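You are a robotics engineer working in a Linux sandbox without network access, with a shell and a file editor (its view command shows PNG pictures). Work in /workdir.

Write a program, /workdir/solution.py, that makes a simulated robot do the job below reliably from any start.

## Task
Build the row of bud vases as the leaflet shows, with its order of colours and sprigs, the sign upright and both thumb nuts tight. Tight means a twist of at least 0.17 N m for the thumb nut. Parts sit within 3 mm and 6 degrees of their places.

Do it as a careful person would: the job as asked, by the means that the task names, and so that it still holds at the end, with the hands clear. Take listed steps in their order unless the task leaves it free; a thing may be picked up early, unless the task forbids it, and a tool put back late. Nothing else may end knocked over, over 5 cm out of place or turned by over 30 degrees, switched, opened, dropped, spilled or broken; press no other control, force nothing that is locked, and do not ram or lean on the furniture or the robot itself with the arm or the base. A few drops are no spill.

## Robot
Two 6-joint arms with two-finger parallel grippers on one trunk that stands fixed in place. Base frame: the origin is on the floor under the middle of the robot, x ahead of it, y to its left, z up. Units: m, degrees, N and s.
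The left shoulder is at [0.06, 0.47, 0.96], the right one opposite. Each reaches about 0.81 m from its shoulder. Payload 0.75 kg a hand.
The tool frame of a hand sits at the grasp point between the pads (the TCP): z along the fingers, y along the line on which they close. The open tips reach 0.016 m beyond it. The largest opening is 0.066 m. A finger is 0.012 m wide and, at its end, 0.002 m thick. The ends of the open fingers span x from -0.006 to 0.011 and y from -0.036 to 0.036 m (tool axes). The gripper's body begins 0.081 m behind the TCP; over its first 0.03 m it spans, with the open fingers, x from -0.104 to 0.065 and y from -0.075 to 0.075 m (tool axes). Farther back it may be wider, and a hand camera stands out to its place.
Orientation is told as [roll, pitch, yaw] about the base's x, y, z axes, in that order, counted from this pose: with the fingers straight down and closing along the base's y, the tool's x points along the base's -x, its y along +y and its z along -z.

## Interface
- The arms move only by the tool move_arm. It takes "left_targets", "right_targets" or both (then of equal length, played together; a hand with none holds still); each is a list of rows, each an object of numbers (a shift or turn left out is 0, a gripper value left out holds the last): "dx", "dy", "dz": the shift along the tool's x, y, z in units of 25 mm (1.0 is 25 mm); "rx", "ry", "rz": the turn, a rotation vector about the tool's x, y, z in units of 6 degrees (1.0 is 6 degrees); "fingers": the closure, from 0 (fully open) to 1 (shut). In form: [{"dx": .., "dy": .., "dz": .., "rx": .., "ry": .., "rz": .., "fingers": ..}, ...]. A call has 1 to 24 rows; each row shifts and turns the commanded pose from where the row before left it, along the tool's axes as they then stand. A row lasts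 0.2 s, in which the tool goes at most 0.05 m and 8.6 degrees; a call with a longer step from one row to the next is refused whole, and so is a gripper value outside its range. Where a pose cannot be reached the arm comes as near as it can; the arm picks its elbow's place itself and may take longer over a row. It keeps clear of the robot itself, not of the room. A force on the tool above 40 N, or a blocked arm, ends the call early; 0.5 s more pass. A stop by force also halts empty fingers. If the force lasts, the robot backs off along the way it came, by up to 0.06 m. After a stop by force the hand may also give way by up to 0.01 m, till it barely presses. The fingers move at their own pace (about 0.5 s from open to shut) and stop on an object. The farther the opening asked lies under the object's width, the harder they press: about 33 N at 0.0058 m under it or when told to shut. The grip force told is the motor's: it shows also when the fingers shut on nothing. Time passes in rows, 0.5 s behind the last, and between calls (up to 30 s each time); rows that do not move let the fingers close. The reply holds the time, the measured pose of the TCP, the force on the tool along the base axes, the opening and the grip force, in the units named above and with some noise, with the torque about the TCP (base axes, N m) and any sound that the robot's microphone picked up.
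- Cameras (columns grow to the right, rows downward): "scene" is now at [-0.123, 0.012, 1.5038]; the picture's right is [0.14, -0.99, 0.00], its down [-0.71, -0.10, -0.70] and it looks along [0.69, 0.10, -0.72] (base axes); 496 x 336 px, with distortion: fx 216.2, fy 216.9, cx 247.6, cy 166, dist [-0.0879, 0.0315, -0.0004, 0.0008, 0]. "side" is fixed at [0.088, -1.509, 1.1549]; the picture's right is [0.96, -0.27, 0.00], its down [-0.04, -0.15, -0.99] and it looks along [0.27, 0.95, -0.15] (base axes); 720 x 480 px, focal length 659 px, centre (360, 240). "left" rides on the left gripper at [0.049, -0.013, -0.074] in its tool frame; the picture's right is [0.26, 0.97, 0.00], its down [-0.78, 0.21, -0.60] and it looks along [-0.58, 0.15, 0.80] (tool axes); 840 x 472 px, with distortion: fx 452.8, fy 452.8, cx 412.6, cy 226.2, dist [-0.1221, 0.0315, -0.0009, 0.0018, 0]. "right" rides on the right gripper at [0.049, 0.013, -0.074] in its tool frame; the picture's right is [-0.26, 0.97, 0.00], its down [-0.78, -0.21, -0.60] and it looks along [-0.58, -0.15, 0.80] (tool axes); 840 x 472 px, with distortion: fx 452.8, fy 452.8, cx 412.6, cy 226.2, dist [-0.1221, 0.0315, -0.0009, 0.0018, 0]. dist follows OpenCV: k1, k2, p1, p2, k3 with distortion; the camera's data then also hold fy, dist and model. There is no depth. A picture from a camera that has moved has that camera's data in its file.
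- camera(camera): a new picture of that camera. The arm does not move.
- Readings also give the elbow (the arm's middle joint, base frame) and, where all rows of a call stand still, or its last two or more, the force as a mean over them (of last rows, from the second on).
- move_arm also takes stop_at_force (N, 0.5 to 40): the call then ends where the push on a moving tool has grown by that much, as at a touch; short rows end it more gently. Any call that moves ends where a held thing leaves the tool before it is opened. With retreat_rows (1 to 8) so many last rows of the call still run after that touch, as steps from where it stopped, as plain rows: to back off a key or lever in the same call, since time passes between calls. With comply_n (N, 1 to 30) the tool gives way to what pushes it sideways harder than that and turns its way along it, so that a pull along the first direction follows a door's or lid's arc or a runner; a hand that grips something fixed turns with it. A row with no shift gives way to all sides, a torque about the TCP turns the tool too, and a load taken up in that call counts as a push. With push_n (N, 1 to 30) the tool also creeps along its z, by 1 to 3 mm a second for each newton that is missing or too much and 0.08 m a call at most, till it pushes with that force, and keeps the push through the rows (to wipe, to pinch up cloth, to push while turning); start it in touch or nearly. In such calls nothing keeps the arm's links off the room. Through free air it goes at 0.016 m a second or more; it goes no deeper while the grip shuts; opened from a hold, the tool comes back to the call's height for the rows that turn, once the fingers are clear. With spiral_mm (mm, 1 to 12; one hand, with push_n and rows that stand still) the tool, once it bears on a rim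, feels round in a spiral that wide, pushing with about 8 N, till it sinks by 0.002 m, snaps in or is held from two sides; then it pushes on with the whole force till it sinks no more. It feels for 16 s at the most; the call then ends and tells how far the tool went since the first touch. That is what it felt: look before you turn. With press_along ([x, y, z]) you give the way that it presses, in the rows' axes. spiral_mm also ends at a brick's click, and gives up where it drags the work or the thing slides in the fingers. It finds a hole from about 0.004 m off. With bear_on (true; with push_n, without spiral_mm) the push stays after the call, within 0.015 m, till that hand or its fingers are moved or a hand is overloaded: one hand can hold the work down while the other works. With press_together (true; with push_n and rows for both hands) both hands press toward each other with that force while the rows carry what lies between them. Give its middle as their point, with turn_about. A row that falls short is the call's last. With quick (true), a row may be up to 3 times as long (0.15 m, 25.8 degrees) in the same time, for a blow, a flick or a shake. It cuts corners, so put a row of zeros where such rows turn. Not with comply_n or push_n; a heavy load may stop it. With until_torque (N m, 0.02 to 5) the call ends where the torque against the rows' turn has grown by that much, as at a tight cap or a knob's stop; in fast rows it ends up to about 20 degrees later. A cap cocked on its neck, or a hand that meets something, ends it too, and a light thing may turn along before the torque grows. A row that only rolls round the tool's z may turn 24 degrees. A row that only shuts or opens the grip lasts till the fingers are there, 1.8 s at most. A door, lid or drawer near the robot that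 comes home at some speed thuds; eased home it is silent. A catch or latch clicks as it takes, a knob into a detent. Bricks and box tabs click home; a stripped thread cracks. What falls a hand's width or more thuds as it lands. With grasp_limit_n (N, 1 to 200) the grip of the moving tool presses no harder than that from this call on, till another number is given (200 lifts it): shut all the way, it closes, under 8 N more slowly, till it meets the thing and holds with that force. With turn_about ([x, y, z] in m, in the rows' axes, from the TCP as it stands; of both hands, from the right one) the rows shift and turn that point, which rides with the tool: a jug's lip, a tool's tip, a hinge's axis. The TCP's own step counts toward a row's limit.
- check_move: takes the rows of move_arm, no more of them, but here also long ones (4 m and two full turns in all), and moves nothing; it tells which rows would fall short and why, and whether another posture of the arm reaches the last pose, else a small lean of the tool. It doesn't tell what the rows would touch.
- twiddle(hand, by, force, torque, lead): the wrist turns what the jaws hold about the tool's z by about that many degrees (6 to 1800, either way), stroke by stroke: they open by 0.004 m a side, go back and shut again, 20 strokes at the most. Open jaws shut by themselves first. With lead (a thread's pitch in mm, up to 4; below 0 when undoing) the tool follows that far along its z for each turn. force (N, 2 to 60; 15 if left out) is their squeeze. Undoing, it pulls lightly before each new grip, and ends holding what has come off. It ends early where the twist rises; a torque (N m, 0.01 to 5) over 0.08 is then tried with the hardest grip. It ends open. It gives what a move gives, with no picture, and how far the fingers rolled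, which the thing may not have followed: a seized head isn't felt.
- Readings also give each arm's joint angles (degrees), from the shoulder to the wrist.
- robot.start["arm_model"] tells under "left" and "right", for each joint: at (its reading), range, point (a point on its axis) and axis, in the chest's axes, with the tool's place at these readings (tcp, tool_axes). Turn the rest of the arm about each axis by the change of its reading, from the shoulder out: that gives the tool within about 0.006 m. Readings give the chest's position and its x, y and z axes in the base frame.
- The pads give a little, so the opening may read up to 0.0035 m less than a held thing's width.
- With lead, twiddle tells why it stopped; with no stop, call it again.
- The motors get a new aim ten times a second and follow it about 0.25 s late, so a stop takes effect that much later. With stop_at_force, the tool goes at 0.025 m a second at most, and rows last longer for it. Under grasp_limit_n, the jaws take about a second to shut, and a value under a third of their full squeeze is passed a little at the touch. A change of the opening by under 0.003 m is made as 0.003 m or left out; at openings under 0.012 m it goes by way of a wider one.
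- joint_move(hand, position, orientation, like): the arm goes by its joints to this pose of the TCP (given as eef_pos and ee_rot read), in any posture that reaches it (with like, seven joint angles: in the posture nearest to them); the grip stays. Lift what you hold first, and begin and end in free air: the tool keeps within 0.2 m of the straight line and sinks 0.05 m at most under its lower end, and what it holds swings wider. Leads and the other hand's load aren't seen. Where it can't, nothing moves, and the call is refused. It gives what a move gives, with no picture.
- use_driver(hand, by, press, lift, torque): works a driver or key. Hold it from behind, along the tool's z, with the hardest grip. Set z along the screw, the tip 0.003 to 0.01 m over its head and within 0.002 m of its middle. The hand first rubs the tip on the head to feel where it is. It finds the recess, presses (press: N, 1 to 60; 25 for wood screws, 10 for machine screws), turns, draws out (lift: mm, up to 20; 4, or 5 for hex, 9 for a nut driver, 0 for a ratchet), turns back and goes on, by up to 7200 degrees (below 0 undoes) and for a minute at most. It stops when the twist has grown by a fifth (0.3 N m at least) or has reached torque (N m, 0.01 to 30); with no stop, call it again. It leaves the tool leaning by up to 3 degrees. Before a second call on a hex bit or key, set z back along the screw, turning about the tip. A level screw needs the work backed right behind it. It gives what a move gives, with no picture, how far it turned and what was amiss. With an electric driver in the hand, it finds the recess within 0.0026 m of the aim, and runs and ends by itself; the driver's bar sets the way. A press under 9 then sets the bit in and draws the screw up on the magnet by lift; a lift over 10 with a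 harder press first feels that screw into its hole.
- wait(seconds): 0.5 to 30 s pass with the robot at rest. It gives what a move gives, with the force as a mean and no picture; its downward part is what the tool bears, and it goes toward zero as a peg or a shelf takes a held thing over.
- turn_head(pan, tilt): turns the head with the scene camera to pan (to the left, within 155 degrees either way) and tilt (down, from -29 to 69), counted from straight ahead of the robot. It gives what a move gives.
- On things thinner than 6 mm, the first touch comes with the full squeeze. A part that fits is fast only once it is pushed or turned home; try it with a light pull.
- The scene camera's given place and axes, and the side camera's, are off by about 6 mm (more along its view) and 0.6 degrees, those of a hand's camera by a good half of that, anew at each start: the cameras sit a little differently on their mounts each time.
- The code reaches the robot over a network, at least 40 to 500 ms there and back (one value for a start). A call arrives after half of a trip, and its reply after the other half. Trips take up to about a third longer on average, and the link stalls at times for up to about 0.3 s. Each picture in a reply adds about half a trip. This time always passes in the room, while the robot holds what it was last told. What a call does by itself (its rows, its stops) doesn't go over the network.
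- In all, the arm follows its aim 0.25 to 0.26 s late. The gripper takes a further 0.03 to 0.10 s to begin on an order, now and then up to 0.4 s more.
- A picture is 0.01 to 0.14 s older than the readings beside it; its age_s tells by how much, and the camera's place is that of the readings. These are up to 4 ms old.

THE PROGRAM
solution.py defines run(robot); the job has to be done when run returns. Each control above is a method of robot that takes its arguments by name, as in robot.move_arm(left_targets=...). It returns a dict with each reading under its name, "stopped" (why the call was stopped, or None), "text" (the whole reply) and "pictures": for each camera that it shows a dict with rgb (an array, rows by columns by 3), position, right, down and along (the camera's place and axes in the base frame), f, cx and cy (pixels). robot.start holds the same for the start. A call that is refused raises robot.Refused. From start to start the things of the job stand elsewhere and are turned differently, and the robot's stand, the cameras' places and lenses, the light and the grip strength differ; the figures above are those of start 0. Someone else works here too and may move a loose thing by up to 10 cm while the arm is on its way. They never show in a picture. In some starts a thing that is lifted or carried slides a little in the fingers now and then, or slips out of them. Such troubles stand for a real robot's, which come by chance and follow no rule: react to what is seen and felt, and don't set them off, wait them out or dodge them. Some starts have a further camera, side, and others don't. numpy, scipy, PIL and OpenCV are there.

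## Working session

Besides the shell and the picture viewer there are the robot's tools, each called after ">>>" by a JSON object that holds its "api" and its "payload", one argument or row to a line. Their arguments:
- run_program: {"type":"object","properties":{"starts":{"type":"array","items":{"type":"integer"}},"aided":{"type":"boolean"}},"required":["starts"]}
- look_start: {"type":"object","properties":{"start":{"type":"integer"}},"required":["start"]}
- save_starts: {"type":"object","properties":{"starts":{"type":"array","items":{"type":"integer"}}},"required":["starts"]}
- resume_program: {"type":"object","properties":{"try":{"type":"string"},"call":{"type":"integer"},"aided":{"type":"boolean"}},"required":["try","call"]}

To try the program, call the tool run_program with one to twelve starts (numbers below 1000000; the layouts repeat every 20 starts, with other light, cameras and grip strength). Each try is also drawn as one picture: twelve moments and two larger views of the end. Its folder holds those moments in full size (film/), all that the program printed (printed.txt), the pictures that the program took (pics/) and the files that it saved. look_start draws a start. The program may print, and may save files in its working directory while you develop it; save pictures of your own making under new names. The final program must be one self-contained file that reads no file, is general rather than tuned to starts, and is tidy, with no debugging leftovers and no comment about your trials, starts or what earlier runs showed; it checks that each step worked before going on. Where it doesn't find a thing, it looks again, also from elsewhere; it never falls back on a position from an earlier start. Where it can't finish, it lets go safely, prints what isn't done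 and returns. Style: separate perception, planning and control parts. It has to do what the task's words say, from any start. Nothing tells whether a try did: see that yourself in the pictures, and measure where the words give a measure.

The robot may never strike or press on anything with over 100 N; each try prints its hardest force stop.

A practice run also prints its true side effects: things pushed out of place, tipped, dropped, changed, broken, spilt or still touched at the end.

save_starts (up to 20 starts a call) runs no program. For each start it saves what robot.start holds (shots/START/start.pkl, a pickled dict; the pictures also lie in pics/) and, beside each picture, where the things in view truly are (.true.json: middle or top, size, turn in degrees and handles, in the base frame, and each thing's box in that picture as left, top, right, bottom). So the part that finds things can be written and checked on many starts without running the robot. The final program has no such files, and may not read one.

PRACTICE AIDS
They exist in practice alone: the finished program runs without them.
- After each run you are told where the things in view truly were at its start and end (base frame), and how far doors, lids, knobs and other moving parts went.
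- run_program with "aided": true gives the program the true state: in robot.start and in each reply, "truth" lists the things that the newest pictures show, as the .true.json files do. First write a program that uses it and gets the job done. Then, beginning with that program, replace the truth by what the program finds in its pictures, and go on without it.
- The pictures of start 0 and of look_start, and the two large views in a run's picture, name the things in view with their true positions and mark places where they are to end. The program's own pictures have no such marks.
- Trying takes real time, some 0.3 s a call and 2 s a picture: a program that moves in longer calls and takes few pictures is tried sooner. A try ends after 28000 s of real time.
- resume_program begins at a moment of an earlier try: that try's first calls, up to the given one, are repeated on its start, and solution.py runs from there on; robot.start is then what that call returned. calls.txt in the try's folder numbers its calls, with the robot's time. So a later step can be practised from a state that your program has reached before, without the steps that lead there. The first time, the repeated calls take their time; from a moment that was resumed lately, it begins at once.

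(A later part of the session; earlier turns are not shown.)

>>> {"api": "run_program", "payload": {
  "starts": [140,141,142,143,144,145,146,147,148,149,150,151]
}}

```text
start 140: the program ran to its end; ended at 1978 s after 1068 calls; force stops 0; side effects: none; picture: runs/033_start140/film.png
truly, at the start (base frame, m): vase stand base middle [0.457, 0.022, 0.761], turned -90.0 degrees; square post middle [0.492, -0.243, 0.799], turned -90.0 degrees; square post middle [0.492, -0.323, 0.799], turned -90.0 degrees; red bud vase middle [0.582, 0.277, 0.796], turned -90.0 degrees; money plant sprig middle [0.656, -0.235, 0.835], turned -90.0 degrees; orange bud vase middle [0.497, 0.277, 0.796], turned -40.0 degrees; yellow silk flower middle [0.58, -0.231, 0.824], turned -90.0 degrees; white bud vase middle [0.582, 0.342, 0.796], turned 10.0 degrees; money plant sprig middle [0.656, -0.295, 0.835], turned -90.0 degrees; green bud vase middle [0.497, 0.407, 0.796], turned 60.0 degrees; yellow silk flower middle [0.58, -0.291, 0.824], turned -90.0 degrees; blue bud vase middle [0.582, 0.407, 0.796], turned 110.0 degrees; money plant sprig middle [0.656, -0.355, 0.835], turned -90.0 degrees; purple bud vase middle [0.497, 0.342, 0.796], turned 160.0 degrees; yellow silk flower middle [0.58, -0.351, 0.824], turned -90.0 degrees; neck rail middle [0.587, 0.022, 0.768], turned -90.0 degrees
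truly, at the end (base frame, m): vase stand base middle [0.458, 0.022, 0.761], turned -91.0 degrees; square post middle [0.472, 0.199, 0.805], turned 91.0 degrees; square post middle [0.468, -0.155, 0.805], turned -93.0 degrees; red bud vase middle [0.472, 0.156, 0.811], turned -135.0 degrees; money plant sprig middle [0.657, -0.235, 0.835], turned -89.0 degrees; orange bud vase middle [0.472, 0.102, 0.811], turned -57.0 degrees; yellow silk flower middle [0.579, -0.23, 0.824], turned -90.0 degrees; white bud vase middle [0.471, 0.049, 0.811], turned -36.0 degrees; money plant sprig middle [0.657, -0.295, 0.835], turned -89.0 degrees; green bud vase middle [0.47, -0.006, 0.811], turned 47.0 degrees; yellow silk flower middle [0.579, -0.29, 0.824], turned -90.0 degrees; blue bud vase middle [0.47, -0.06, 0.811], turned 81.0 degrees; money plant sprig middle [0.657, -0.355, 0.835], turned -89.0 degrees; purple bud vase middle [0.469, -0.113, 0.811], turned -171.0 degrees; yellow silk flower middle [0.579, -0.35, 0.824], turned -90.0 degrees; neck rail middle [0.47, 0.02, 0.843], turned -91.0 degrees
start the left nut: the nut has not taken the thread
start the right nut: the nut has not taken the thread
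start the right nut: the nut has not taken the thread
tighten the right nut: the nut is not tight, and is seen 3.2 mm above the rail
tighten the right nut: the nut is not tight, and is seen 2.8 mm above the rail
tighten the right nut: something holds the right hand up
tighten the right nut: stopped in row 14 (right hand): the held thing left the tool
tighten the right nut: stopped in row 12 (right hand): the held thing left the tool
tighten the right nut: stopped in row 12 (right hand): the held thing left the tool
tighten the right nut: the nut is not tight, and is seen 3.4 mm above the rail
tighten the right nut: the nut is not tight, and is seen 3.3 mm above the rail
tighten the right nut: the nut is not tight, and is seen 3.2 mm above the rail
NOT DONE: tighten the right nut; tighten the left nut; place the money plant sprig; place the money plant sprig; place the money plant sprig; place the flower sprig; place the flower sprig; place the flower sprig; check the whole

start 141: the program ran to its end; ended at 2665 s after 1266 calls; force stops 0; side effects: none; picture: runs/033_start141/film.png
truly, at the start (base frame, m): vase stand base middle [0.457, 0.022, 0.761], turned -90.0 degrees; square post middle [0.492, -0.243, 0.799], turned -90.0 degrees; square post middle [0.492, -0.323, 0.799], turned -90.0 degrees; red bud vase middle [0.582, 0.277, 0.796], turned -90.0 degrees; money plant sprig middle [0.656, -0.235, 0.835], turned -90.0 degrees; orange bud vase middle [0.497, 0.277, 0.796], turned -40.0 degrees; yellow silk flower middle [0.58, -0.231, 0.824], turned -90.0 degrees; white bud vase middle [0.582, 0.342, 0.796], turned 10.0 degrees; money plant sprig middle [0.656, -0.295, 0.835], turned -90.0 degrees; green bud vase middle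 [0.497, 0.407, 0.796], turned 60.0 degrees; yellow silk flower middle [0.58, -0.291, 0.824], turned -90.0 degrees; blue bud vase middle [0.582, 0.407, 0.796], turned 110.0 degrees; money plant sprig middle [0.656, -0.355, 0.835], turned -90.0 degrees; purple bud vase middle [0.497, 0.342, 0.796], turned 160.0 degrees; yellow silk flower middle [0.58, -0.351, 0.824], turned -90.0 degrees; neck rail middle [0.587, 0.022, 0.768], turned -90.0 degrees
truly, at the end (base frame, m): vase stand base middle [0.46, 0.022, 0.761], turned -90.0 degrees; square post middle [0.472, 0.199, 0.805], turned 88.0 degrees; square post middle [0.471, -0.155, 0.805], turned -93.0 degrees; red bud vase middle [0.472, 0.158, 0.811], turned -135.0 degrees; money plant sprig middle [0.658, -0.234, 0.835], turned -89.0 degrees; orange bud vase middle [0.472, 0.103, 0.811], turned -65.0 degrees; yellow silk flower middle [0.579, -0.229, 0.824], turned -90.0 degrees; white bud vase middle [0.472, 0.049, 0.811], turned -35.0 degrees; money plant sprig middle [0.658, -0.294, 0.835], turned -88.0 degrees; green bud vase middle [0.472, -0.004, 0.811], turned -32.0 degrees; yellow silk flower middle [0.579, -0.289, 0.824], turned -90.0 degrees; blue bud vase middle [0.472, -0.059, 0.811], turned 21.0 degrees; money plant sprig middle [0.658, -0.354, 0.835], turned -89.0 degrees; purple bud vase middle [0.472, -0.113, 0.811], turned 39.0 degrees; yellow silk flower middle [0.579, -0.349, 0.824], turned -90.0 degrees; neck rail middle [0.471, 0.022, 0.843], turned -90.0 degrees
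start the left nut: not seen where expected: nut
start the left nut: the nut has not taken the thread
start the left nut: the nut has not taken the thread
start the right nut: the nut has not taken the thread
start the right nut: the nut has not taken the thread
start the right nut: stopped in row 18 (right hand): the held thing left the tool
tighten the right nut: the nut is not tight, and is seen 2.8 mm above the rail
tighten the right nut: the nut is not tight, and is seen 3.4 mm above the rail
tighten the right nut: stopped in row 13 (right hand): the held thing left the tool
tighten the right nut: the nut is not tight, and is seen 3.4 mm above the rail
tighten the right nut: stopped in row 10 (right hand): the held thing left the tool
tighten the right nut: the nut is not tight, and is seen 3.4 mm above the rail
tighten the right nut: the nut is not tight, and is seen 3.3 mm above the rail
tighten the right nut: the nut is not tight, and is seen 3.3 mm above the rail
tighten the right nut: the nut is not tight, and is seen 3.4 mm above the rail
NOT DONE: tighten the right nut; tighten the left nut; place the money plant sprig; place the money plant sprig; place the money plant sprig; place the flower sprig; place the flower sprig; place the flower sprig; check the whole

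start 142: the program ran to its end; ended at 2186 s after 1118 calls; force stops 0; side effects: none; picture: runs/033_start142/film.png
truly, at the start (base frame, m): vase stand base middle [0.457, 0.022, 0.761], turned -90.0 degrees; square post middle [0.492, -0.243, 0.799], turned -90.0 degrees; square post middle [0.492, -0.323, 0.799], turned -90.0 degrees; red bud vase middle [0.582, 0.277, 0.796], turned -90.0 degrees; money plant sprig middle [0.656, -0.235, 0.835], turned -90.0 degrees; orange bud vase middle [0.497, 0.277, 0.796], turned -40.0 degrees; yellow silk flower middle [0.58, -0.231, 0.824], turned -90.0 degrees; white bud vase middle [0.582, 0.342, 0.796], turned 10.0 degrees; money plant sprig middle [0.656, -0.295, 0.835], turned -90.0 degrees; green bud vase middle [0.497, 0.407, 0.796], turned 60.0 degrees; yellow silk flower middle [0.58, -0.291, 0.824], turned -90.0 degrees; blue bud vase middle [0.582, 0.407, 0.796], turned 110.0 degrees; money plant sprig middle [0.656, -0.355, 0.835], turned -90.0 degrees; purple bud vase middle [0.497, 0.342, 0.796], turned 160.0 degrees; yellow silk flower middle [0.58, -0.351, 0.824], turned -90.0 degrees; neck rail middle [0.587, 0.022, 0.768], turned -90.0 degrees
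truly, at the end (base frame, m): vase stand base middle [0.456, 0.018, 0.761], turned -91.0 degrees; square post middle [0.47, 0.195, 0.805], turned 88.0 degrees; square post middle [0.465, -0.159, 0.806], turned -93.0 degrees; red bud vase middle [0.47, 0.153, 0.811], turned -122.0 degrees; money plant sprig middle [0.657, -0.235, 0.835], turned -89.0 degrees; orange bud vase middle [0.469, 0.099, 0.811], turned -57.0 degrees; yellow silk flower middle [0.579, -0.23, 0.824], turned -90.0 degrees; white bud vase middle [0.469, 0.045, 0.811], turned -23.0 degrees; money plant sprig middle [0.657, -0.295, 0.835], turned -89.0 degrees; green bud vase middle [0.468, -0.009, 0.811], turned 48.0 degrees; yellow silk flower middle [0.579, -0.29, 0.824], turned -90.0 degrees; blue bud vase middle [0.467, -0.063, 0.811], turned 79.0 degrees; money plant sprig middle [0.657, -0.355, 0.835], turned -90.0 degrees; purple bud vase middle [0.466, -0.116, 0.811], turned -173.0 degrees; yellow silk flower middle [0.579, -0.35, 0.824], turned -90.0 degrees; neck rail middle [0.467, 0.018, 0.843], turned -91.0 degrees
place the rail: stopped in row 8 (left hand): the held thing left the tool
start the left nut: the nut has not taken the thread
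start the left nut: the nut has not taken the thread
start the right nut: the nut has not taken the thread
start the right nut: the nut has not taken the thread
start the right nut: the nut has not taken the thread
tighten the right nut: the nut is not tight, and is seen 3.4 mm above the rail
tighten the right nut: the nut is not tight, and is seen 4.5 mm above the rail
tighten the right nut: stopped in row 8 (right hand): the held thing left the tool
tighten the right nut: stopped in row 11 (right hand): the held thing left the tool
tighten the right nut: stopped in row 9 (right hand): the held thing left the tool
tighten the right nut: the nut is not tight, and is seen 4.7 mm above the rail
tighten the right nut: stopped in row 8 (right hand): the held thing left the tool
tighten the right nut: the nut is not tight, and is seen 5.2 mm above the rail
tighten the right nut: the nut is not tight, and is seen 3.1 mm above the rail
NOT DONE: tighten the right nut; tighten the left nut; place the money plant sprig; place the money plant sprig; place the money plant sprig; place the flower sprig; place the flower sprig; place the flower sprig; check the whole

start 143: the program ran to its end; ended at 1847 s after 960 calls; force stops 0; side effects: none; picture: runs/033_start143/film.png
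truly, at the start (base frame, m): vase stand base middle [0.457, 0.022, 0.761], turned -90.0 degrees; square post middle [0.492, -0.243, 0.799], turned -90.0 degrees; square post middle [0.492, -0.323, 0.799], turned -90.0 degrees; red bud vase middle [0.582, 0.277, 0.796], turned -90.0 degrees; money plant sprig middle [0.656, -0.235, 0.835], turned -90.0 degrees; orange bud vase middle [0.497, 0.277, 0.796], turned -40.0 degrees; yellow silk flower middle [0.58, -0.231, 0.824], turned -90.0 degrees; white bud vase middle [0.582, 0.342, 0.796], turned 10.0 degrees; money plant sprig middle [0.656, -0.295, 0.835], turned -90.0 degrees; green bud vase middle [0.497, 0.407, 0.796], turned 60.0 degrees; yellow silk flower middle [0.58, -0.291, 0.824], turned -90.0 degrees; blue bud vase middle [0.582, 0.407, 0.796], turned 110.0 degrees; money plant sprig middle [0.656, -0.355, 0.835], turned -90.0 degrees; purple bud vase middle [0.497, 0.342, 0.796], turned 160.0 degrees; yellow silk flower middle [0.58, -0.351, 0.824], turned -90.0 degrees; neck rail middle [0.587, 0.022, 0.768], turned -90.0 degrees
truly, at the end (base frame, m): vase stand base middle [0.457, 0.02, 0.761], turned -91.0 degrees; square post middle [0.471, 0.197, 0.805], turned 87.0 degrees; square post middle [0.466, -0.157, 0.805], turned -93.0 degrees; red bud vase middle [0.47, 0.155, 0.811], turned -128.0 degrees; money plant sprig middle [0.657, -0.235, 0.835], turned -90.0 degrees; orange bud vase middle [0.469, 0.1, 0.811], turned -60.0 degrees; yellow silk flower middle [0.579, -0.23, 0.824], turned -90.0 degrees; white bud vase middle [0.468, 0.047, 0.811], turned -37.0 degrees; money plant sprig middle [0.657, -0.295, 0.835], turned -90.0 degrees; green bud vase middle [0.467, -0.007, 0.811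], turned 49.0 degrees; yellow silk flower middle [0.579, -0.29, 0.824], turned -90.0 degrees; blue bud vase middle [0.467, -0.061, 0.811], turned 20.0 degrees; money plant sprig middle [0.656, -0.355, 0.835], turned -90.0 degrees; purple bud vase middle [0.466, -0.115, 0.811], turned 38.0 degrees; yellow silk flower middle [0.579, -0.35, 0.824], turned -90.0 degrees; neck rail middle [0.468, 0.021, 0.843], turned -91.0 degrees
start the left nut: the nut has not taken the thread
start the left nut: the nut has not taken the thread
start the right nut: the nut has not taken the thread
start the right nut: the nut has not taken the thread
start the right nut: the nut has not taken the thread
start the right nut: stopped in row 8 (right hand): the held thing left the tool
tighten the right nut: stopped in row 10 (right hand): the held thing left the tool
tighten the right nut: the nut is not tight, and is seen 4.9 mm above the rail
tighten the right nut: stopped in row 9 (right hand): the held thing left the tool
tighten the right nut: the nut is not tight, and is seen 5.6 mm above the rail
tighten the right nut: something holds the right hand up
tighten the right nut: stopped in row 6 (right hand): the held thing left the tool
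tighten the right nut: stopped in row 9 (right hand): the held thing left the tool
tighten the right nut: stopped in row 7 (right hand): the held thing left the tool
tighten the right nut: the nut is not tight, and is seen 4.5 mm above the rail
NOT DONE: tighten the right nut; tighten the left nut; place the money plant sprig; place the money plant sprig; place the money plant sprig; place the flower sprig; place the flower sprig; place the flower sprig; check the whole

start 144: the program ran to its end; ended at 2342 s after 1154 calls; force stops 0; side effects: none; picture: runs/033_start144/film.png
truly, at the start (base frame, m): vase stand base middle [0.457, 0.022, 0.761], turned -90.0 degrees; square post middle [0.492, -0.243, 0.799], turned -90.0 degrees; square post middle [0.492, -0.323, 0.799], turned -90.0 degrees; red bud vase middle [0.582, 0.277, 0.796], turned -90.0 degrees; money plant sprig middle [0.656, -0.235, 0.835], turned -90.0 degrees; orange bud vase middle [0.497, 0.277, 0.796], turned -40.0 degrees; yellow silk flower middle [0.58, -0.231, 0.824], turned -90.0 degrees; white bud vase middle [0.582, 0.342, 0.796], turned 10.0 degrees; money plant sprig middle [0.656, -0.295, 0.835], turned -90.0 degrees; green bud vase middle [0.497, 0.407, 0.796], turned 60.0 degrees; yellow silk flower middle [0.58, -0.291, 0.824], turned -90.0 degrees; blue bud vase middle [0.582, 0.407, 0.796], turned 110.0 degrees; money plant sprig middle [0.656, -0.355, 0.835], turned -90.0 degrees; purple bud vase middle [0.497, 0.342, 0.796], turned 160.0 degrees; yellow silk flower middle [0.58, -0.351, 0.824], turned -90.0 degrees; neck rail middle [0.587, 0.022, 0.768], turned -90.0 degrees
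truly, at the end (base frame, m): vase stand base middle [0.455, 0.022, 0.761], turned -91.0 degrees; square post middle [0.471, 0.198, 0.805], turned 89.0 degrees; square post middle [0.463, -0.156, 0.805], turned -94.0 degrees; red bud vase middle [0.469, 0.156, 0.811], turned -133.0 degrees; money plant sprig middle [0.657, -0.235, 0.835], turned -89.0 degrees; orange bud vase middle [0.468, 0.103, 0.811], turned -59.0 degrees; yellow silk flower middle [0.579, -0.23, 0.824], turned -90.0 degrees; white bud vase middle [0.467, 0.048, 0.811], turned -37.0 degrees; money plant sprig middle [0.657, -0.295, 0.835], turned -89.0 degrees; green bud vase middle [0.466, -0.006, 0.811], turned 45.0 degrees; yellow silk flower middle [0.579, -0.29, 0.824], turned -90.0 degrees; blue bud vase middle [0.465, -0.06, 0.811], turned 95.0 degrees; money plant sprig middle [0.657, -0.355, 0.835], turned -89.0 degrees; purple bud vase middle [0.464, -0.114, 0.811], turned -172.0 degrees; yellow silk flower middle [0.579, -0.35, 0.824], turned -90.0 degrees; neck rail middle [0.468, 0.021, 0.843], turned -91.0 degrees
start the left nut: the nut has not taken the thread
start the right nut: the nut has not taken the thread
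start the right nut: the nut has not taken the thread
tighten the right nut: the nut is not tight, and is seen 2.6 mm above the rail
tighten the right nut: the nut is not tight, and is seen 3.1 mm above the rail
tighten the right nut: stopped in row 10 (right hand): the held thing left the tool
tighten the right nut: the nut is not tight, and is seen 2.7 mm above the rail
tighten the right nut: the nut is not tight, and is seen 3.3 mm above the rail
tighten the right nut: stopped in row 8 (right hand): the held thing left the tool
tighten the right nut: the nut is not tight, and is seen 3.4 mm above the rail
tighten the right nut: the nut is not tight, and is seen 3.7 mm above the rail
tighten the right nut: the nut is not tight, and is seen 3.3 mm above the rail
NOT DONE: tighten the right nut; tighten the left nut; place the money plant sprig; place the money plant sprig; place the money plant sprig; place the flower sprig; place the flower sprig; place the flower sprig; check the whole

start 145: the program ran to its end; ended at 2411 s after 1143 calls; force stops 0; side effects: none; picture: runs/033_start145/film.png
truly, at the start (base frame, m): vase stand base middle [0.457, 0.022, 0.761], turned -90.0 degrees; square post middle [0.492, -0.243, 0.799], turned -90.0 degrees; square post middle [0.492, -0.323, 0.799], turned -90.0 degrees; red bud vase middle [0.582, 0.277, 0.796], turned -90.0 degrees; money plant sprig middle [0.656, -0.235, 0.835], turned -90.0 degrees; orange bud vase middle [0.497, 0.277, 0.796], turned -40.0 degrees; yellow silk flower middle [0.58, -0.231, 0.824], turned -90.0 degrees; white bud vase middle [0.582, 0.342, 0.796], turned 10.0 degrees; money plant sprig middle [0.656, -0.295, 0.835], turned -90.0 degrees; green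 bud vase middle [0.497, 0.407, 0.796], turned 60.0 degrees; yellow silk flower middle [0.58, -0.291, 0.824], turned -90.0 degrees; blue bud vase middle [0.582, 0.407, 0.796], turned 110.0 degrees; money plant sprig middle [0.656, -0.355, 0.835], turned -90.0 degrees; purple bud vase middle [0.497, 0.342, 0.796], turned 160.0 degrees; yellow silk flower middle [0.58, -0.351, 0.824], turned -90.0 degrees; neck rail middle [0.587, 0.022, 0.768], turned -90.0 degrees
truly, at the end (base frame, m): vase stand base middle [0.455, 0.016, 0.761], turned -91.0 degrees; square post middle [0.47, 0.193, 0.805], turned 87.0 degrees; square post middle [0.464, -0.161, 0.805], turned -93.0 degrees; red bud vase middle [0.469, 0.151, 0.811], turned -116.0 degrees; money plant sprig middle [0.657, -0.235, 0.835], turned -89.0 degrees; orange bud vase middle [0.468, 0.097, 0.811], turned -69.0 degrees; yellow silk flower middle [0.579, -0.23, 0.824], turned -90.0 degrees; white bud vase middle [0.467, 0.043, 0.811], turned -23.0 degrees; money plant sprig middle [0.657, -0.295, 0.835], turned -89.0 degrees; green bud vase middle [0.466, -0.011, 0.811], turned -31.0 degrees; yellow silk flower middle [0.579, -0.29, 0.824], turned -90.0 degrees; blue bud vase middle [0.465, -0.065, 0.811], turned 5.0 degrees; money plant sprig middle [0.657, -0.355, 0.835], turned -89.0 degrees; purple bud vase middle [0.464, -0.12, 0.811], turned 66.0 degrees; yellow silk flower middle [0.579, -0.35, 0.824], turned -90.0 degrees; neck rail middle [0.465, 0.017, 0.843], turned -91.0 degrees
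start the left nut: the nut has not taken the thread
start the left nut: the nut has not taken the thread
start the right nut: the nut has not taken the thread
start the right nut: the nut has not taken the thread
tighten the right nut: the nut is not tight, and is seen 2.8 mm above the rail
tighten the right nut: the nut is not tight, and is seen 5.4 mm above the rail
tighten the right nut: the nut is not tight, and is seen 4.6 mm above the rail
tighten the right nut: the nut is not tight, and is seen 5.0 mm above the rail
tighten the right nut: the nut is not tight, and is seen 2.9 mm above the rail
tighten the right nut: stopped in row 12 (right hand): the held thing left the tool
tighten the right nut: the nut is not tight, and is seen 2.9 mm above the rail
tighten the right nut: stopped in row 10 (right hand): the held thing left the tool
tighten the right nut: the nut is not tight, and is seen 2.7 mm above the rail
NOT DONE: tighten the right nut; tighten the left nut; place the money plant sprig; place the money plant sprig; place the money plant sprig; place the flower sprig; place the flower sprig; place the flower sprig; check the whole

start 146: the program ran to its end; ended at 2179 s after 1078 calls; force stops 0; side effects: none; picture: runs/033_start146/film.png
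truly, at the start (base frame, m): vase stand base middle [0.457, 0.022, 0.761], turned -90.0 degrees; square post middle [0.492, -0.243, 0.799], turned -90.0 degrees; square post middle [0.492, -0.323, 0.799], turned -90.0 degrees; red bud vase middle [0.582, 0.277, 0.796], turned -90.0 degrees; money plant sprig middle [0.656, -0.235, 0.835], turned -90.0 degrees; orange bud vase middle [0.497, 0.277, 0.796], turned -40.0 degrees; yellow silk flower middle [0.58, -0.23, 0.824], turned -90.0 degrees; white bud vase middle [0.582, 0.342, 0.796], turned 10.0 degrees; money plant sprig middle [0.656, -0.295, 0.835], turned -90.0 degrees; green bud vase middle [0.497, 0.407, 0.796], turned 60.0 degrees; yellow silk flower middle [0.58, -0.29, 0.824], turned -90.0 degrees; blue bud vase middle [0.582, 0.407, 0.796], turned 110.0 degrees; money plant sprig middle [0.656, -0.355, 0.835], turned -90.0 degrees; purple bud vase middle [0.497, 0.342, 0.796], turned 160.0 degrees; yellow silk flower middle [0.58, -0.35, 0.824], turned -90.0 degrees; neck rail middle [0.587, 0.022, 0.768], turned -90.0 degrees
truly, at the end (base frame, m): vase stand base middle [0.455, 0.02, 0.761], turned -91.0 degrees; square post middle [0.471, 0.197, 0.805], turned 86.0 degrees; square post middle [0.463, -0.157, 0.805], turned -94.0 degrees; red bud vase middle [0.47, 0.154, 0.811], turned -135.0 degrees; money plant sprig middle [0.657, -0.235, 0.835], turned -90.0 degrees; orange bud vase middle [0.469, 0.101, 0.811], turned -63.0 degrees; yellow silk flower middle [0.579, -0.23, 0.824], turned -90.0 degrees; white bud vase middle [0.468, 0.046, 0.811], turned -37.0 degrees; money plant sprig middle [0.657, -0.295, 0.835], turned -89.0 degrees; green bud vase middle [0.466, -0.007, 0.811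], turned -37.0 degrees; yellow silk flower middle [0.579, -0.29, 0.824], turned -90.0 degrees; blue bud vase middle [0.466, -0.061, 0.811], turned 17.0 degrees; money plant sprig middle [0.657, -0.355, 0.835], turned -90.0 degrees; purple bud vase middle [0.464, -0.116, 0.811], turned 38.0 degrees; yellow silk flower middle [0.579, -0.35, 0.824], turned -90.0 degrees; neck rail middle [0.467, 0.02, 0.843], turned -91.0 degrees
start the left nut: the nut has not taken the thread
start the left nut: the nut has not taken the thread
start the right nut: the nut has not taken the thread
start the right nut: the nut has not taken the thread
start the right nut: the nut has not taken the thread
start the right nut: the nut has not taken the thread
tighten the right nut: the nut is not tight, and is seen 3.9 mm above the rail
tighten the right nut: the nut is not tight, and is seen 2.2 mm above the rail
tighten the right nut: stopped in row 9 (right hand): the held thing left the tool
tighten the right nut: stopped in row 10 (right hand): the held thing left the tool
tighten the right nut: stopped in row 12 (right hand): the held thing left the tool
tighten the right nut: the nut is not tight, and is seen 3.0 mm above the rail
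tighten the right nut: stopped in row 11 (right hand): the held thing left the tool
tighten the right nut: stopped in row 14 (right hand): the held thing left the tool
tighten the right nut: the nut is not tight, and is seen 3.5 mm above the rail
NOT DONE: tighten the right nut; tighten the left nut; place the money plant sprig; place the money plant sprig; place the money plant sprig; place the flower sprig; place the flower sprig; place the flower sprig; check the whole

start 147: the program ran to its end; ended at 1859 s after 956 calls; force stops 0; side effects: none; picture: runs/033_start147/film.png
truly, at the start (base frame, m): vase stand base middle [0.457, 0.022, 0.761], turned -90.0 degrees; square post middle [0.492, -0.243, 0.799], turned -90.0 degrees; square post middle [0.492, -0.323, 0.799], turned -90.0 degrees; red bud vase middle [0.582, 0.277, 0.796], turned -90.0 degrees; money plant sprig middle [0.656, -0.235, 0.835], turned -90.0 degrees; orange bud vase middle [0.497, 0.277, 0.796], turned -40.0 degrees; yellow silk flower middle [0.58, -0.231, 0.824], turned -90.0 degrees; white bud vase middle [0.582, 0.342, 0.796], turned 10.0 degrees; money plant sprig middle [0.656, -0.295, 0.835], turned -90.0 degrees; green bud vase middle [0.497, 0.407, 0.796], turned 60.0 degrees; yellow silk flower middle [0.58, -0.291, 0.824], turned -90.0 degrees; blue bud vase middle [0.582, 0.407, 0.796], turned 110.0 degrees; money plant sprig middle [0.656, -0.355, 0.835], turned -90.0 degrees; purple bud vase middle [0.497, 0.342, 0.796], turned 160.0 degrees; yellow silk flower middle [0.58, -0.351, 0.824], turned -90.0 degrees; neck rail middle [0.587, 0.022, 0.768], turned -90.0 degrees
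truly, at the end (base frame, m): vase stand base middle [0.456, 0.024, 0.761], turned -91.0 degrees; square post middle [0.47, 0.201, 0.805], turned 89.0 degrees; square post middle [0.466, -0.154, 0.805], turned -93.0 degrees; red bud vase middle [0.469, 0.158, 0.811], turned -106.0 degrees; money plant sprig middle [0.657, -0.235, 0.835], turned -89.0 degrees; orange bud vase middle [0.469, 0.104, 0.811], turned -57.0 degrees; yellow silk flower middle [0.579, -0.23, 0.824], turned -90.0 degrees; white bud vase middle [0.468, 0.05, 0.811], turned -39.0 degrees; money plant sprig middle [0.657, -0.295, 0.835], turned -89.0 degrees; green bud vase middle [0.467, -0.004, 0.811], turned 48.0 degrees; yellow silk flower middle [0.579, -0.29, 0.824], turned -90.0 degrees; blue bud vase middle [0.466, -0.058, 0.811], turned 82.0 degrees; money plant sprig middle [0.657, -0.355, 0.835], turned -90.0 degrees; purple bud vase middle [0.466, -0.111, 0.811], turned -172.0 degrees; yellow silk flower middle [0.579, -0.35, 0.824], turned -90.0 degrees; neck rail middle [0.467, 0.024, 0.843], turned -91.0 degrees
start the left nut: the nut has not taken the thread
start the right nut: the nut has not taken the thread
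start the right nut: the nut has not taken the thread
start the right nut: the nut has not taken the thread
tighten the right nut: stopped in row 9 (right hand): the held thing left the tool
tighten the right nut: the nut is not tight, and is seen 2.9 mm above the rail
tighten the right nut: stopped in row 11 (right hand): the held thing left the tool
tighten the right nut: stopped in row 19 (right hand): the held thing left the tool
tighten the right nut: the nut is not tight, and is seen 3.5 mm above the rail
tighten the right nut: stopped in row 8 (right hand): the held thing left the tool
tighten the right nut: the nut is not tight, and is seen 3.5 mm above the rail
tighten the right nut: stopped in row 9 (right hand): the held thing left the tool
tighten the right nut: stopped in row 8 (right hand): the held thing left the tool
NOT DONE: tighten the right nut; tighten the left nut; place the money plant sprig; place the money plant sprig; place the money plant sprig; place the flower sprig; place the flower sprig; place the flower sprig; check the whole

start 148: the program ran to its end; ended at 1862 s after 922 calls; force stops 0; side effects: none; picture: runs/033_start148/film.png
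truly, at the start (base frame, m): vase stand base middle [0.457, 0.022, 0.761], turned -90.0 degrees; square post middle [0.492, -0.243, 0.799], turned -90.0 degrees; square post middle [0.492, -0.323, 0.799], turned -90.0 degrees; red bud vase middle [0.582, 0.277, 0.796], turned -90.0 degrees; money plant sprig middle [0.656, -0.235, 0.835], turned -90.0 degrees; orange bud vase middle [0.497, 0.277, 0.796], turned -40.0 degrees; yellow silk flower middle [0.58, -0.23, 0.824], turned -90.0 degrees; white bud vase middle [0.582, 0.342, 0.796], turned 10.0 degrees; money plant sprig middle [0.656, -0.295, 0.835], turned -90.0 degrees; green bud vase middle [0.497, 0.407, 0.796], turned 60.0 degrees; yellow silk flower middle [0.58, -0.29, 0.824], turned -90.0 degrees; blue bud vase middle [0.582, 0.407, 0.796], turned 110.0 degrees; money plant sprig middle [0.656, -0.355, 0.835], turned -90.0 degrees; purple bud vase middle [0.497, 0.342, 0.796], turned 160.0 degrees; yellow silk flower middle [0.58, -0.35, 0.824], turned -90.0 degrees; neck rail middle [0.587, 0.022, 0.768], turned -90.0 degrees
truly, at the end (base frame, m): vase stand base middle [0.456, 0.023, 0.761], turned -90.0 degrees; square post middle [0.468, 0.2, 0.805], turned 90.0 degrees; square post middle [0.468, -0.154, 0.805], turned -93.0 degrees; red bud vase middle [0.467, 0.158, 0.811], turned -133.0 degrees; money plant sprig middle [0.656, -0.235, 0.835], turned -90.0 degrees; orange bud vase middle [0.467, 0.104, 0.811], turned -55.0 degrees; yellow silk flower middle [0.579, -0.23, 0.824], turned -90.0 degrees; white bud vase middle [0.467, 0.05, 0.811], turned -35.0 degrees; money plant sprig middle [0.657, -0.295, 0.835], turned -90.0 degrees; green bud vase middle [0.467, -0.003, 0.811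], turned -15.0 degrees; yellow silk flower middle [0.579, -0.29, 0.824], turned -90.0 degrees; blue bud vase middle [0.467, -0.058, 0.811], turned 96.0 degrees; money plant sprig middle [0.656, -0.355, 0.835], turned -90.0 degrees; purple bud vase middle [0.467, -0.112, 0.811], turned -169.0 degrees; yellow silk flower middle [0.579, -0.35, 0.824], turned -90.0 degrees; neck rail middle [0.468, 0.023, 0.843], turned -90.0 degrees
start the left nut: the nut has not taken the thread
start the right nut: the nut has not taken the thread
tighten the right nut: the nut is not tight, and is seen 3.1 mm above the rail
tighten the right nut: something holds the right hand up
tighten the right nut: the nut is not tight, and is seen 3.0 mm above the rail
tighten the right nut: the nut is not tight, and is seen 2.7 mm above the rail
tighten the right nut: the nut is not tight, and is seen 2.7 mm above the rail
tighten the right nut: stopped in row 12 (right hand): the held thing left the tool
tighten the right nut: the nut is not tight, and is seen 2.9 mm above the rail
tighten the right nut: stopped in row 12 (right hand): the held thing left the tool
tighten the right nut: the nut is not tight, and is seen 2.9 mm above the rail
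NOT DONE: tighten the right nut; tighten the left nut; place the money plant sprig; place the money plant sprig; place the money plant sprig; place the flower sprig; place the flower sprig; place the flower sprig; check the whole

start 149: the program ran to its end; ended at 2032 s after 1026 calls; force stops 0; side effects: none; picture: runs/033_start149/film.png
truly, at the start (base frame, m): vase stand base middle [0.457, 0.022, 0.761], turned -90.0 degrees; square post middle [0.492, -0.243, 0.799], turned -90.0 degrees; square post middle [0.492, -0.323, 0.799], turned -90.0 degrees; red bud vase middle [0.582, 0.277, 0.796], turned -90.0 degrees; money plant sprig middle [0.656, -0.235, 0.835], turned -90.0 degrees; orange bud vase middle [0.497, 0.277, 0.796], turned -40.0 degrees; yellow silk flower middle [0.58, -0.231, 0.824], turned -90.0 degrees; white bud vase middle [0.582, 0.342, 0.796], turned 10.0 degrees; money plant sprig middle [0.656, -0.295, 0.835], turned -90.0 degrees; green bud vase middle [0.497, 0.407, 0.796], turned 60.0 degrees; yellow silk flower middle [0.58, -0.291, 0.824], turned -90.0 degrees; blue bud vase middle [0.582, 0.407, 0.796], turned 110.0 degrees; money plant sprig middle [0.656, -0.355, 0.835], turned -90.0 degrees; purple bud vase middle [0.497, 0.342, 0.796], turned 160.0 degrees; yellow silk flower middle [0.58, -0.351, 0.824], turned -90.0 degrees; neck rail middle [0.587, 0.022, 0.768], turned -90.0 degrees
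truly, at the end (base frame, m): vase stand base middle [0.458, 0.021, 0.761], turned -90.0 degrees; square post middle [0.471, 0.198, 0.805], turned 88.0 degrees; square post middle [0.47, -0.156, 0.805], turned -92.0 degrees; red bud vase middle [0.471, 0.156, 0.811], turned -116.0 degrees; money plant sprig middle [0.657, -0.235, 0.835], turned -90.0 degrees; orange bud vase middle [0.471, 0.102, 0.811], turned -69.0 degrees; yellow silk flower middle [0.579, -0.23, 0.824], turned -90.0 degrees; white bud vase middle [0.47, 0.048, 0.811], turned -44.0 degrees; money plant sprig middle [0.657, -0.295, 0.835], turned -90.0 degrees; green bud vase middle [0.471, -0.005, 0.811], turned -32.0 degrees; yellow silk flower middle [0.579, -0.29, 0.824], turned -90.0 degrees; blue bud vase middle [0.471, -0.06, 0.811], turned 4.0 degrees; money plant sprig middle [0.657, -0.355, 0.835], turned -90.0 degrees; purple bud vase middle [0.471, -0.114, 0.811], turned 41.0 degrees; yellow silk flower middle [0.579, -0.35, 0.824], turned -90.0 degrees; neck rail middle [0.47, 0.022, 0.843], turned -90.0 degrees
start the left nut: stopped in row 4 (left hand): the held thing left the tool
start the left nut: the nut has not taken the thread
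start the left nut: the nut has not taken the thread
start the right nut: the nut has not taken the thread
start the right nut: the nut has not taken the thread
tighten the right nut: the nut is not tight, and is seen 3.8 mm above the rail
tighten the right nut: the nut is not tight, and is seen 7.0 mm above the rail
tighten the right nut: the nut is not tight, and is seen 10.3 mm above the rail
tighten the right nut: stopped in row 3 (right hand): the held thing left the tool
tighten the right nut: the fingers did not close on the nut
tighten the right nut: stopped in row 3 (right hand): the held thing left the tool
tighten the right nut: stopped in row 3 (right hand): the held thing left the tool
tighten the right nut: stopped in row 3 (right hand): the held thing left the tool
tighten the right nut: stopped in row 3 (right hand): the held thing left the tool
NOT DONE: tighten the right nut; tighten the left nut; place the money plant sprig; place the money plant sprig; place the money plant sprig; place the flower sprig; place the flower sprig; place the flower sprig; check the whole

start 150: the program ran to its end; ended at 2959 s after 1635 calls; force stops 0; side effects: none; picture: runs/033_start150/film.png
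truly, at the start (base frame, m): vase stand base middle [0.457, 0.022, 0.761], turned -90.0 degrees; square post middle [0.492, -0.243, 0.799], turned -90.0 degrees; square post middle [0.492, -0.323, 0.799], turned -90.0 degrees; red bud vase middle [0.582, 0.277, 0.796], turned -90.0 degrees; money plant sprig middle [0.656, -0.235, 0.835], turned -90.0 degrees; orange bud vase middle [0.497, 0.277, 0.796], turned -40.0 degrees; yellow silk flower middle [0.58, -0.23, 0.824], turned -90.0 degrees; white bud vase middle [0.582, 0.342, 0.796], turned 10.0 degrees; money plant sprig middle [0.656, -0.295, 0.835], turned -90.0 degrees; green bud vase middle [0.497, 0.407, 0.796], turned 60.0 degrees; yellow silk flower middle [0.58, -0.29, 0.824], turned -90.0 degrees; blue bud vase middle [0.582, 0.407, 0.796], turned 110.0 degrees; money plant sprig middle [0.656, -0.355, 0.835], turned -90.0 degrees; purple bud vase middle [0.497, 0.342, 0.796], turned 160.0 degrees; yellow silk flower middle [0.58, -0.35, 0.824], turned -90.0 degrees; neck rail middle [0.587, 0.022, 0.768], turned -90.0 degrees
truly, at the end (base frame, m): vase stand base middle [0.456, 0.019, 0.761], turned -90.0 degrees; square post middle [0.469, 0.197, 0.805], turned 88.0 degrees; square post middle [0.466, -0.158, 0.812], turned -91.0 degrees; red bud vase middle [0.468, 0.154, 0.811], turned -131.0 degrees; money plant sprig middle [0.657, -0.234, 0.835], turned -88.0 degrees; orange bud vase middle [0.468, 0.1, 0.811], turned -69.0 degrees; yellow silk flower middle [0.579, -0.229, 0.824], turned -90.0 degrees; white bud vase middle [0.467, 0.046, 0.811], turned -35.0 degrees; money plant sprig middle [0.657, -0.294, 0.835], turned -88.0 degrees; green bud vase middle [0.467, -0.008, 0.811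], turned -34.0 degrees; yellow silk flower middle [0.579, -0.289, 0.824], turned -90.0 degrees; blue bud vase middle [0.467, -0.061, 0.811], turned 16.0 degrees; money plant sprig middle [0.657, -0.354, 0.835], turned -89.0 degrees; purple bud vase middle [0.466, -0.116, 0.811], turned 38.0 degrees; yellow silk flower middle [0.579, -0.349, 0.824], turned -90.0 degrees; neck rail middle [0.467, 0.021, 0.846], turned -90.0 degrees
start the left nut: the nut has not taken the thread
start the left nut: the nut has not taken the thread
start the left nut: the nut has not taken the thread
start the right nut: the nut has not taken the thread
start the right nut: the nut has not taken the thread
start the right nut: the nut has not taken the thread
start the right nut: stopped in row 8 (right hand): the held thing left the tool
tighten the right nut: stopped in row 9 (right hand): the held thing left the tool
tighten the right nut: the nut is not tight, and is seen 5.1 mm above the rail
tighten the right nut: the nut is not tight, and is seen 5.2 mm above the rail
tighten the right nut: the nut is not tight, and is seen 4.5 mm above the rail
tighten the right nut: the nut is not tight, and is seen 2.6 mm above the rail
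tighten the right nut: the nut is not tight, and is seen 2.8 mm above the rail
tighten the right nut: the nut is not tight, and is seen 3.3 mm above the rail
a nut is tight: it took 0.22 N m
tighten the left nut: the nut is not tight, and is seen 5.1 mm above the rail
tighten the left nut: stopped in row 12 (left hand): the held thing left the tool
tighten the left nut: the nut is not tight, and is seen 5.4 mm above the rail
tighten the left nut: stopped in row 9 (left hand): the held thing left the tool
tighten the left nut: the nut is not tight, and is seen 5.0 mm above the rail
tighten the left nut: stopped in row 9 (left hand): the held thing left the tool
tighten the left nut: the nut is not tight, and is seen 5.1 mm above the rail
tighten the left nut: the nut is not tight, and is seen 4.7 mm above the rail
tighten the left nut: stopped in row 10 (left hand): the held thing left the tool
NOT DONE: tighten the left nut; place the money plant sprig; place the money plant sprig; place the money plant sprig; place the flower sprig; place the flower sprig; place the flower sprig; check the whole

start 151: the program ran to its end; ended at 1745 s after 779 calls; force stops 0; side effects: none; picture: runs/033_start151/film.png
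truly, at the start (base frame, m): vase stand base middle [0.45, 0.024, 0.761], turned -90.0 degrees; square post middle [0.486, -0.241, 0.799], turned -90.0 degrees; square post middle [0.486, -0.321, 0.799], turned -90.0 degrees; red bud vase middle [0.575, 0.279, 0.796], turned -90.0 degrees; money plant sprig middle [0.65, -0.233, 0.835], turned -90.0 degrees; orange bud vase middle [0.49, 0.279, 0.796], turned -40.0 degrees; yellow silk flower middle [0.574, -0.228, 0.824], turned -90.0 degrees; white bud vase middle [0.575, 0.344, 0.796], turned 10.0 degrees; money plant sprig middle [0.65, -0.293, 0.835], turned -90.0 degrees; green bud vase middle [0.49, 0.409, 0.796], turned 60.0 degrees; yellow silk flower middle [0.574, -0.288, 0.824], turned -90.0 degrees; blue bud vase middle [0.575, 0.409, 0.796], turned 110.0 degrees; money plant sprig middle [0.65, -0.353, 0.835], turned -90.0 degrees; purple bud vase middle [0.49, 0.344, 0.796], turned 160.0 degrees; yellow silk flower middle [0.574, -0.348, 0.824], turned -90.0 degrees; neck rail middle [0.58, 0.024, 0.768], turned -90.0 degrees
truly, at the end (base frame, m): vase stand base middle [0.45, 0.022, 0.761], turned -91.0 degrees; square post middle [0.465, 0.199, 0.805], turned 89.0 degrees; square post middle [0.46, -0.155, 0.805], turned -93.0 degrees; red bud vase middle [0.463, 0.157, 0.811], turned -117.0 degrees; money plant sprig middle [0.651, -0.233, 0.835], turned -90.0 degrees; orange bud vase middle [0.463, 0.103, 0.811], turned -55.0 degrees; yellow silk flower middle [0.573, -0.228, 0.824], turned -90.0 degrees; white bud vase middle [0.463, 0.049, 0.811], turned -23.0 degrees; money plant sprig middle [0.651, -0.293, 0.835], turned -90.0 degrees; green bud vase middle [0.461, -0.005, 0.811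], turned 45.0 degrees; yellow silk flower middle [0.574, -0.288, 0.824], turned -90.0 degrees; blue bud vase middle [0.461, -0.059, 0.811], turned 79.0 degrees; money plant sprig middle [0.651, -0.353, 0.835], turned -90.0 degrees; purple bud vase middle [0.461, -0.114, 0.811], turned 157.0 degrees; yellow silk flower middle [0.574, -0.348, 0.824], turned -90.0 degrees; neck rail middle [0.462, 0.021, 0.843], turned -91.0 degrees
start the left nut: the nut has not taken the thread
start the right nut: the nut has not taken the thread
start the right nut: the nut has not taken the thread
start the right nut: stopped in row 17 (right hand): the held thing left the tool
start the right nut: the nut has not taken the thread
start the right nut: the nut has not taken the thread
start the right nut: stopped in row 7 (right hand): the held thing left the tool
start the right nut: stopped in row 11 (right hand): the held thing left the tool
start the right nut: the nut has not taken the thread
start the right nut: the nut has not taken the thread
NOT DONE: start the right nut; tighten the right nut; tighten the left nut; place the money plant sprig; place the money plant sprig; place the money plant sprig; place the flower sprig; place the flower sprig; place the flower sprig; check the whole
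```

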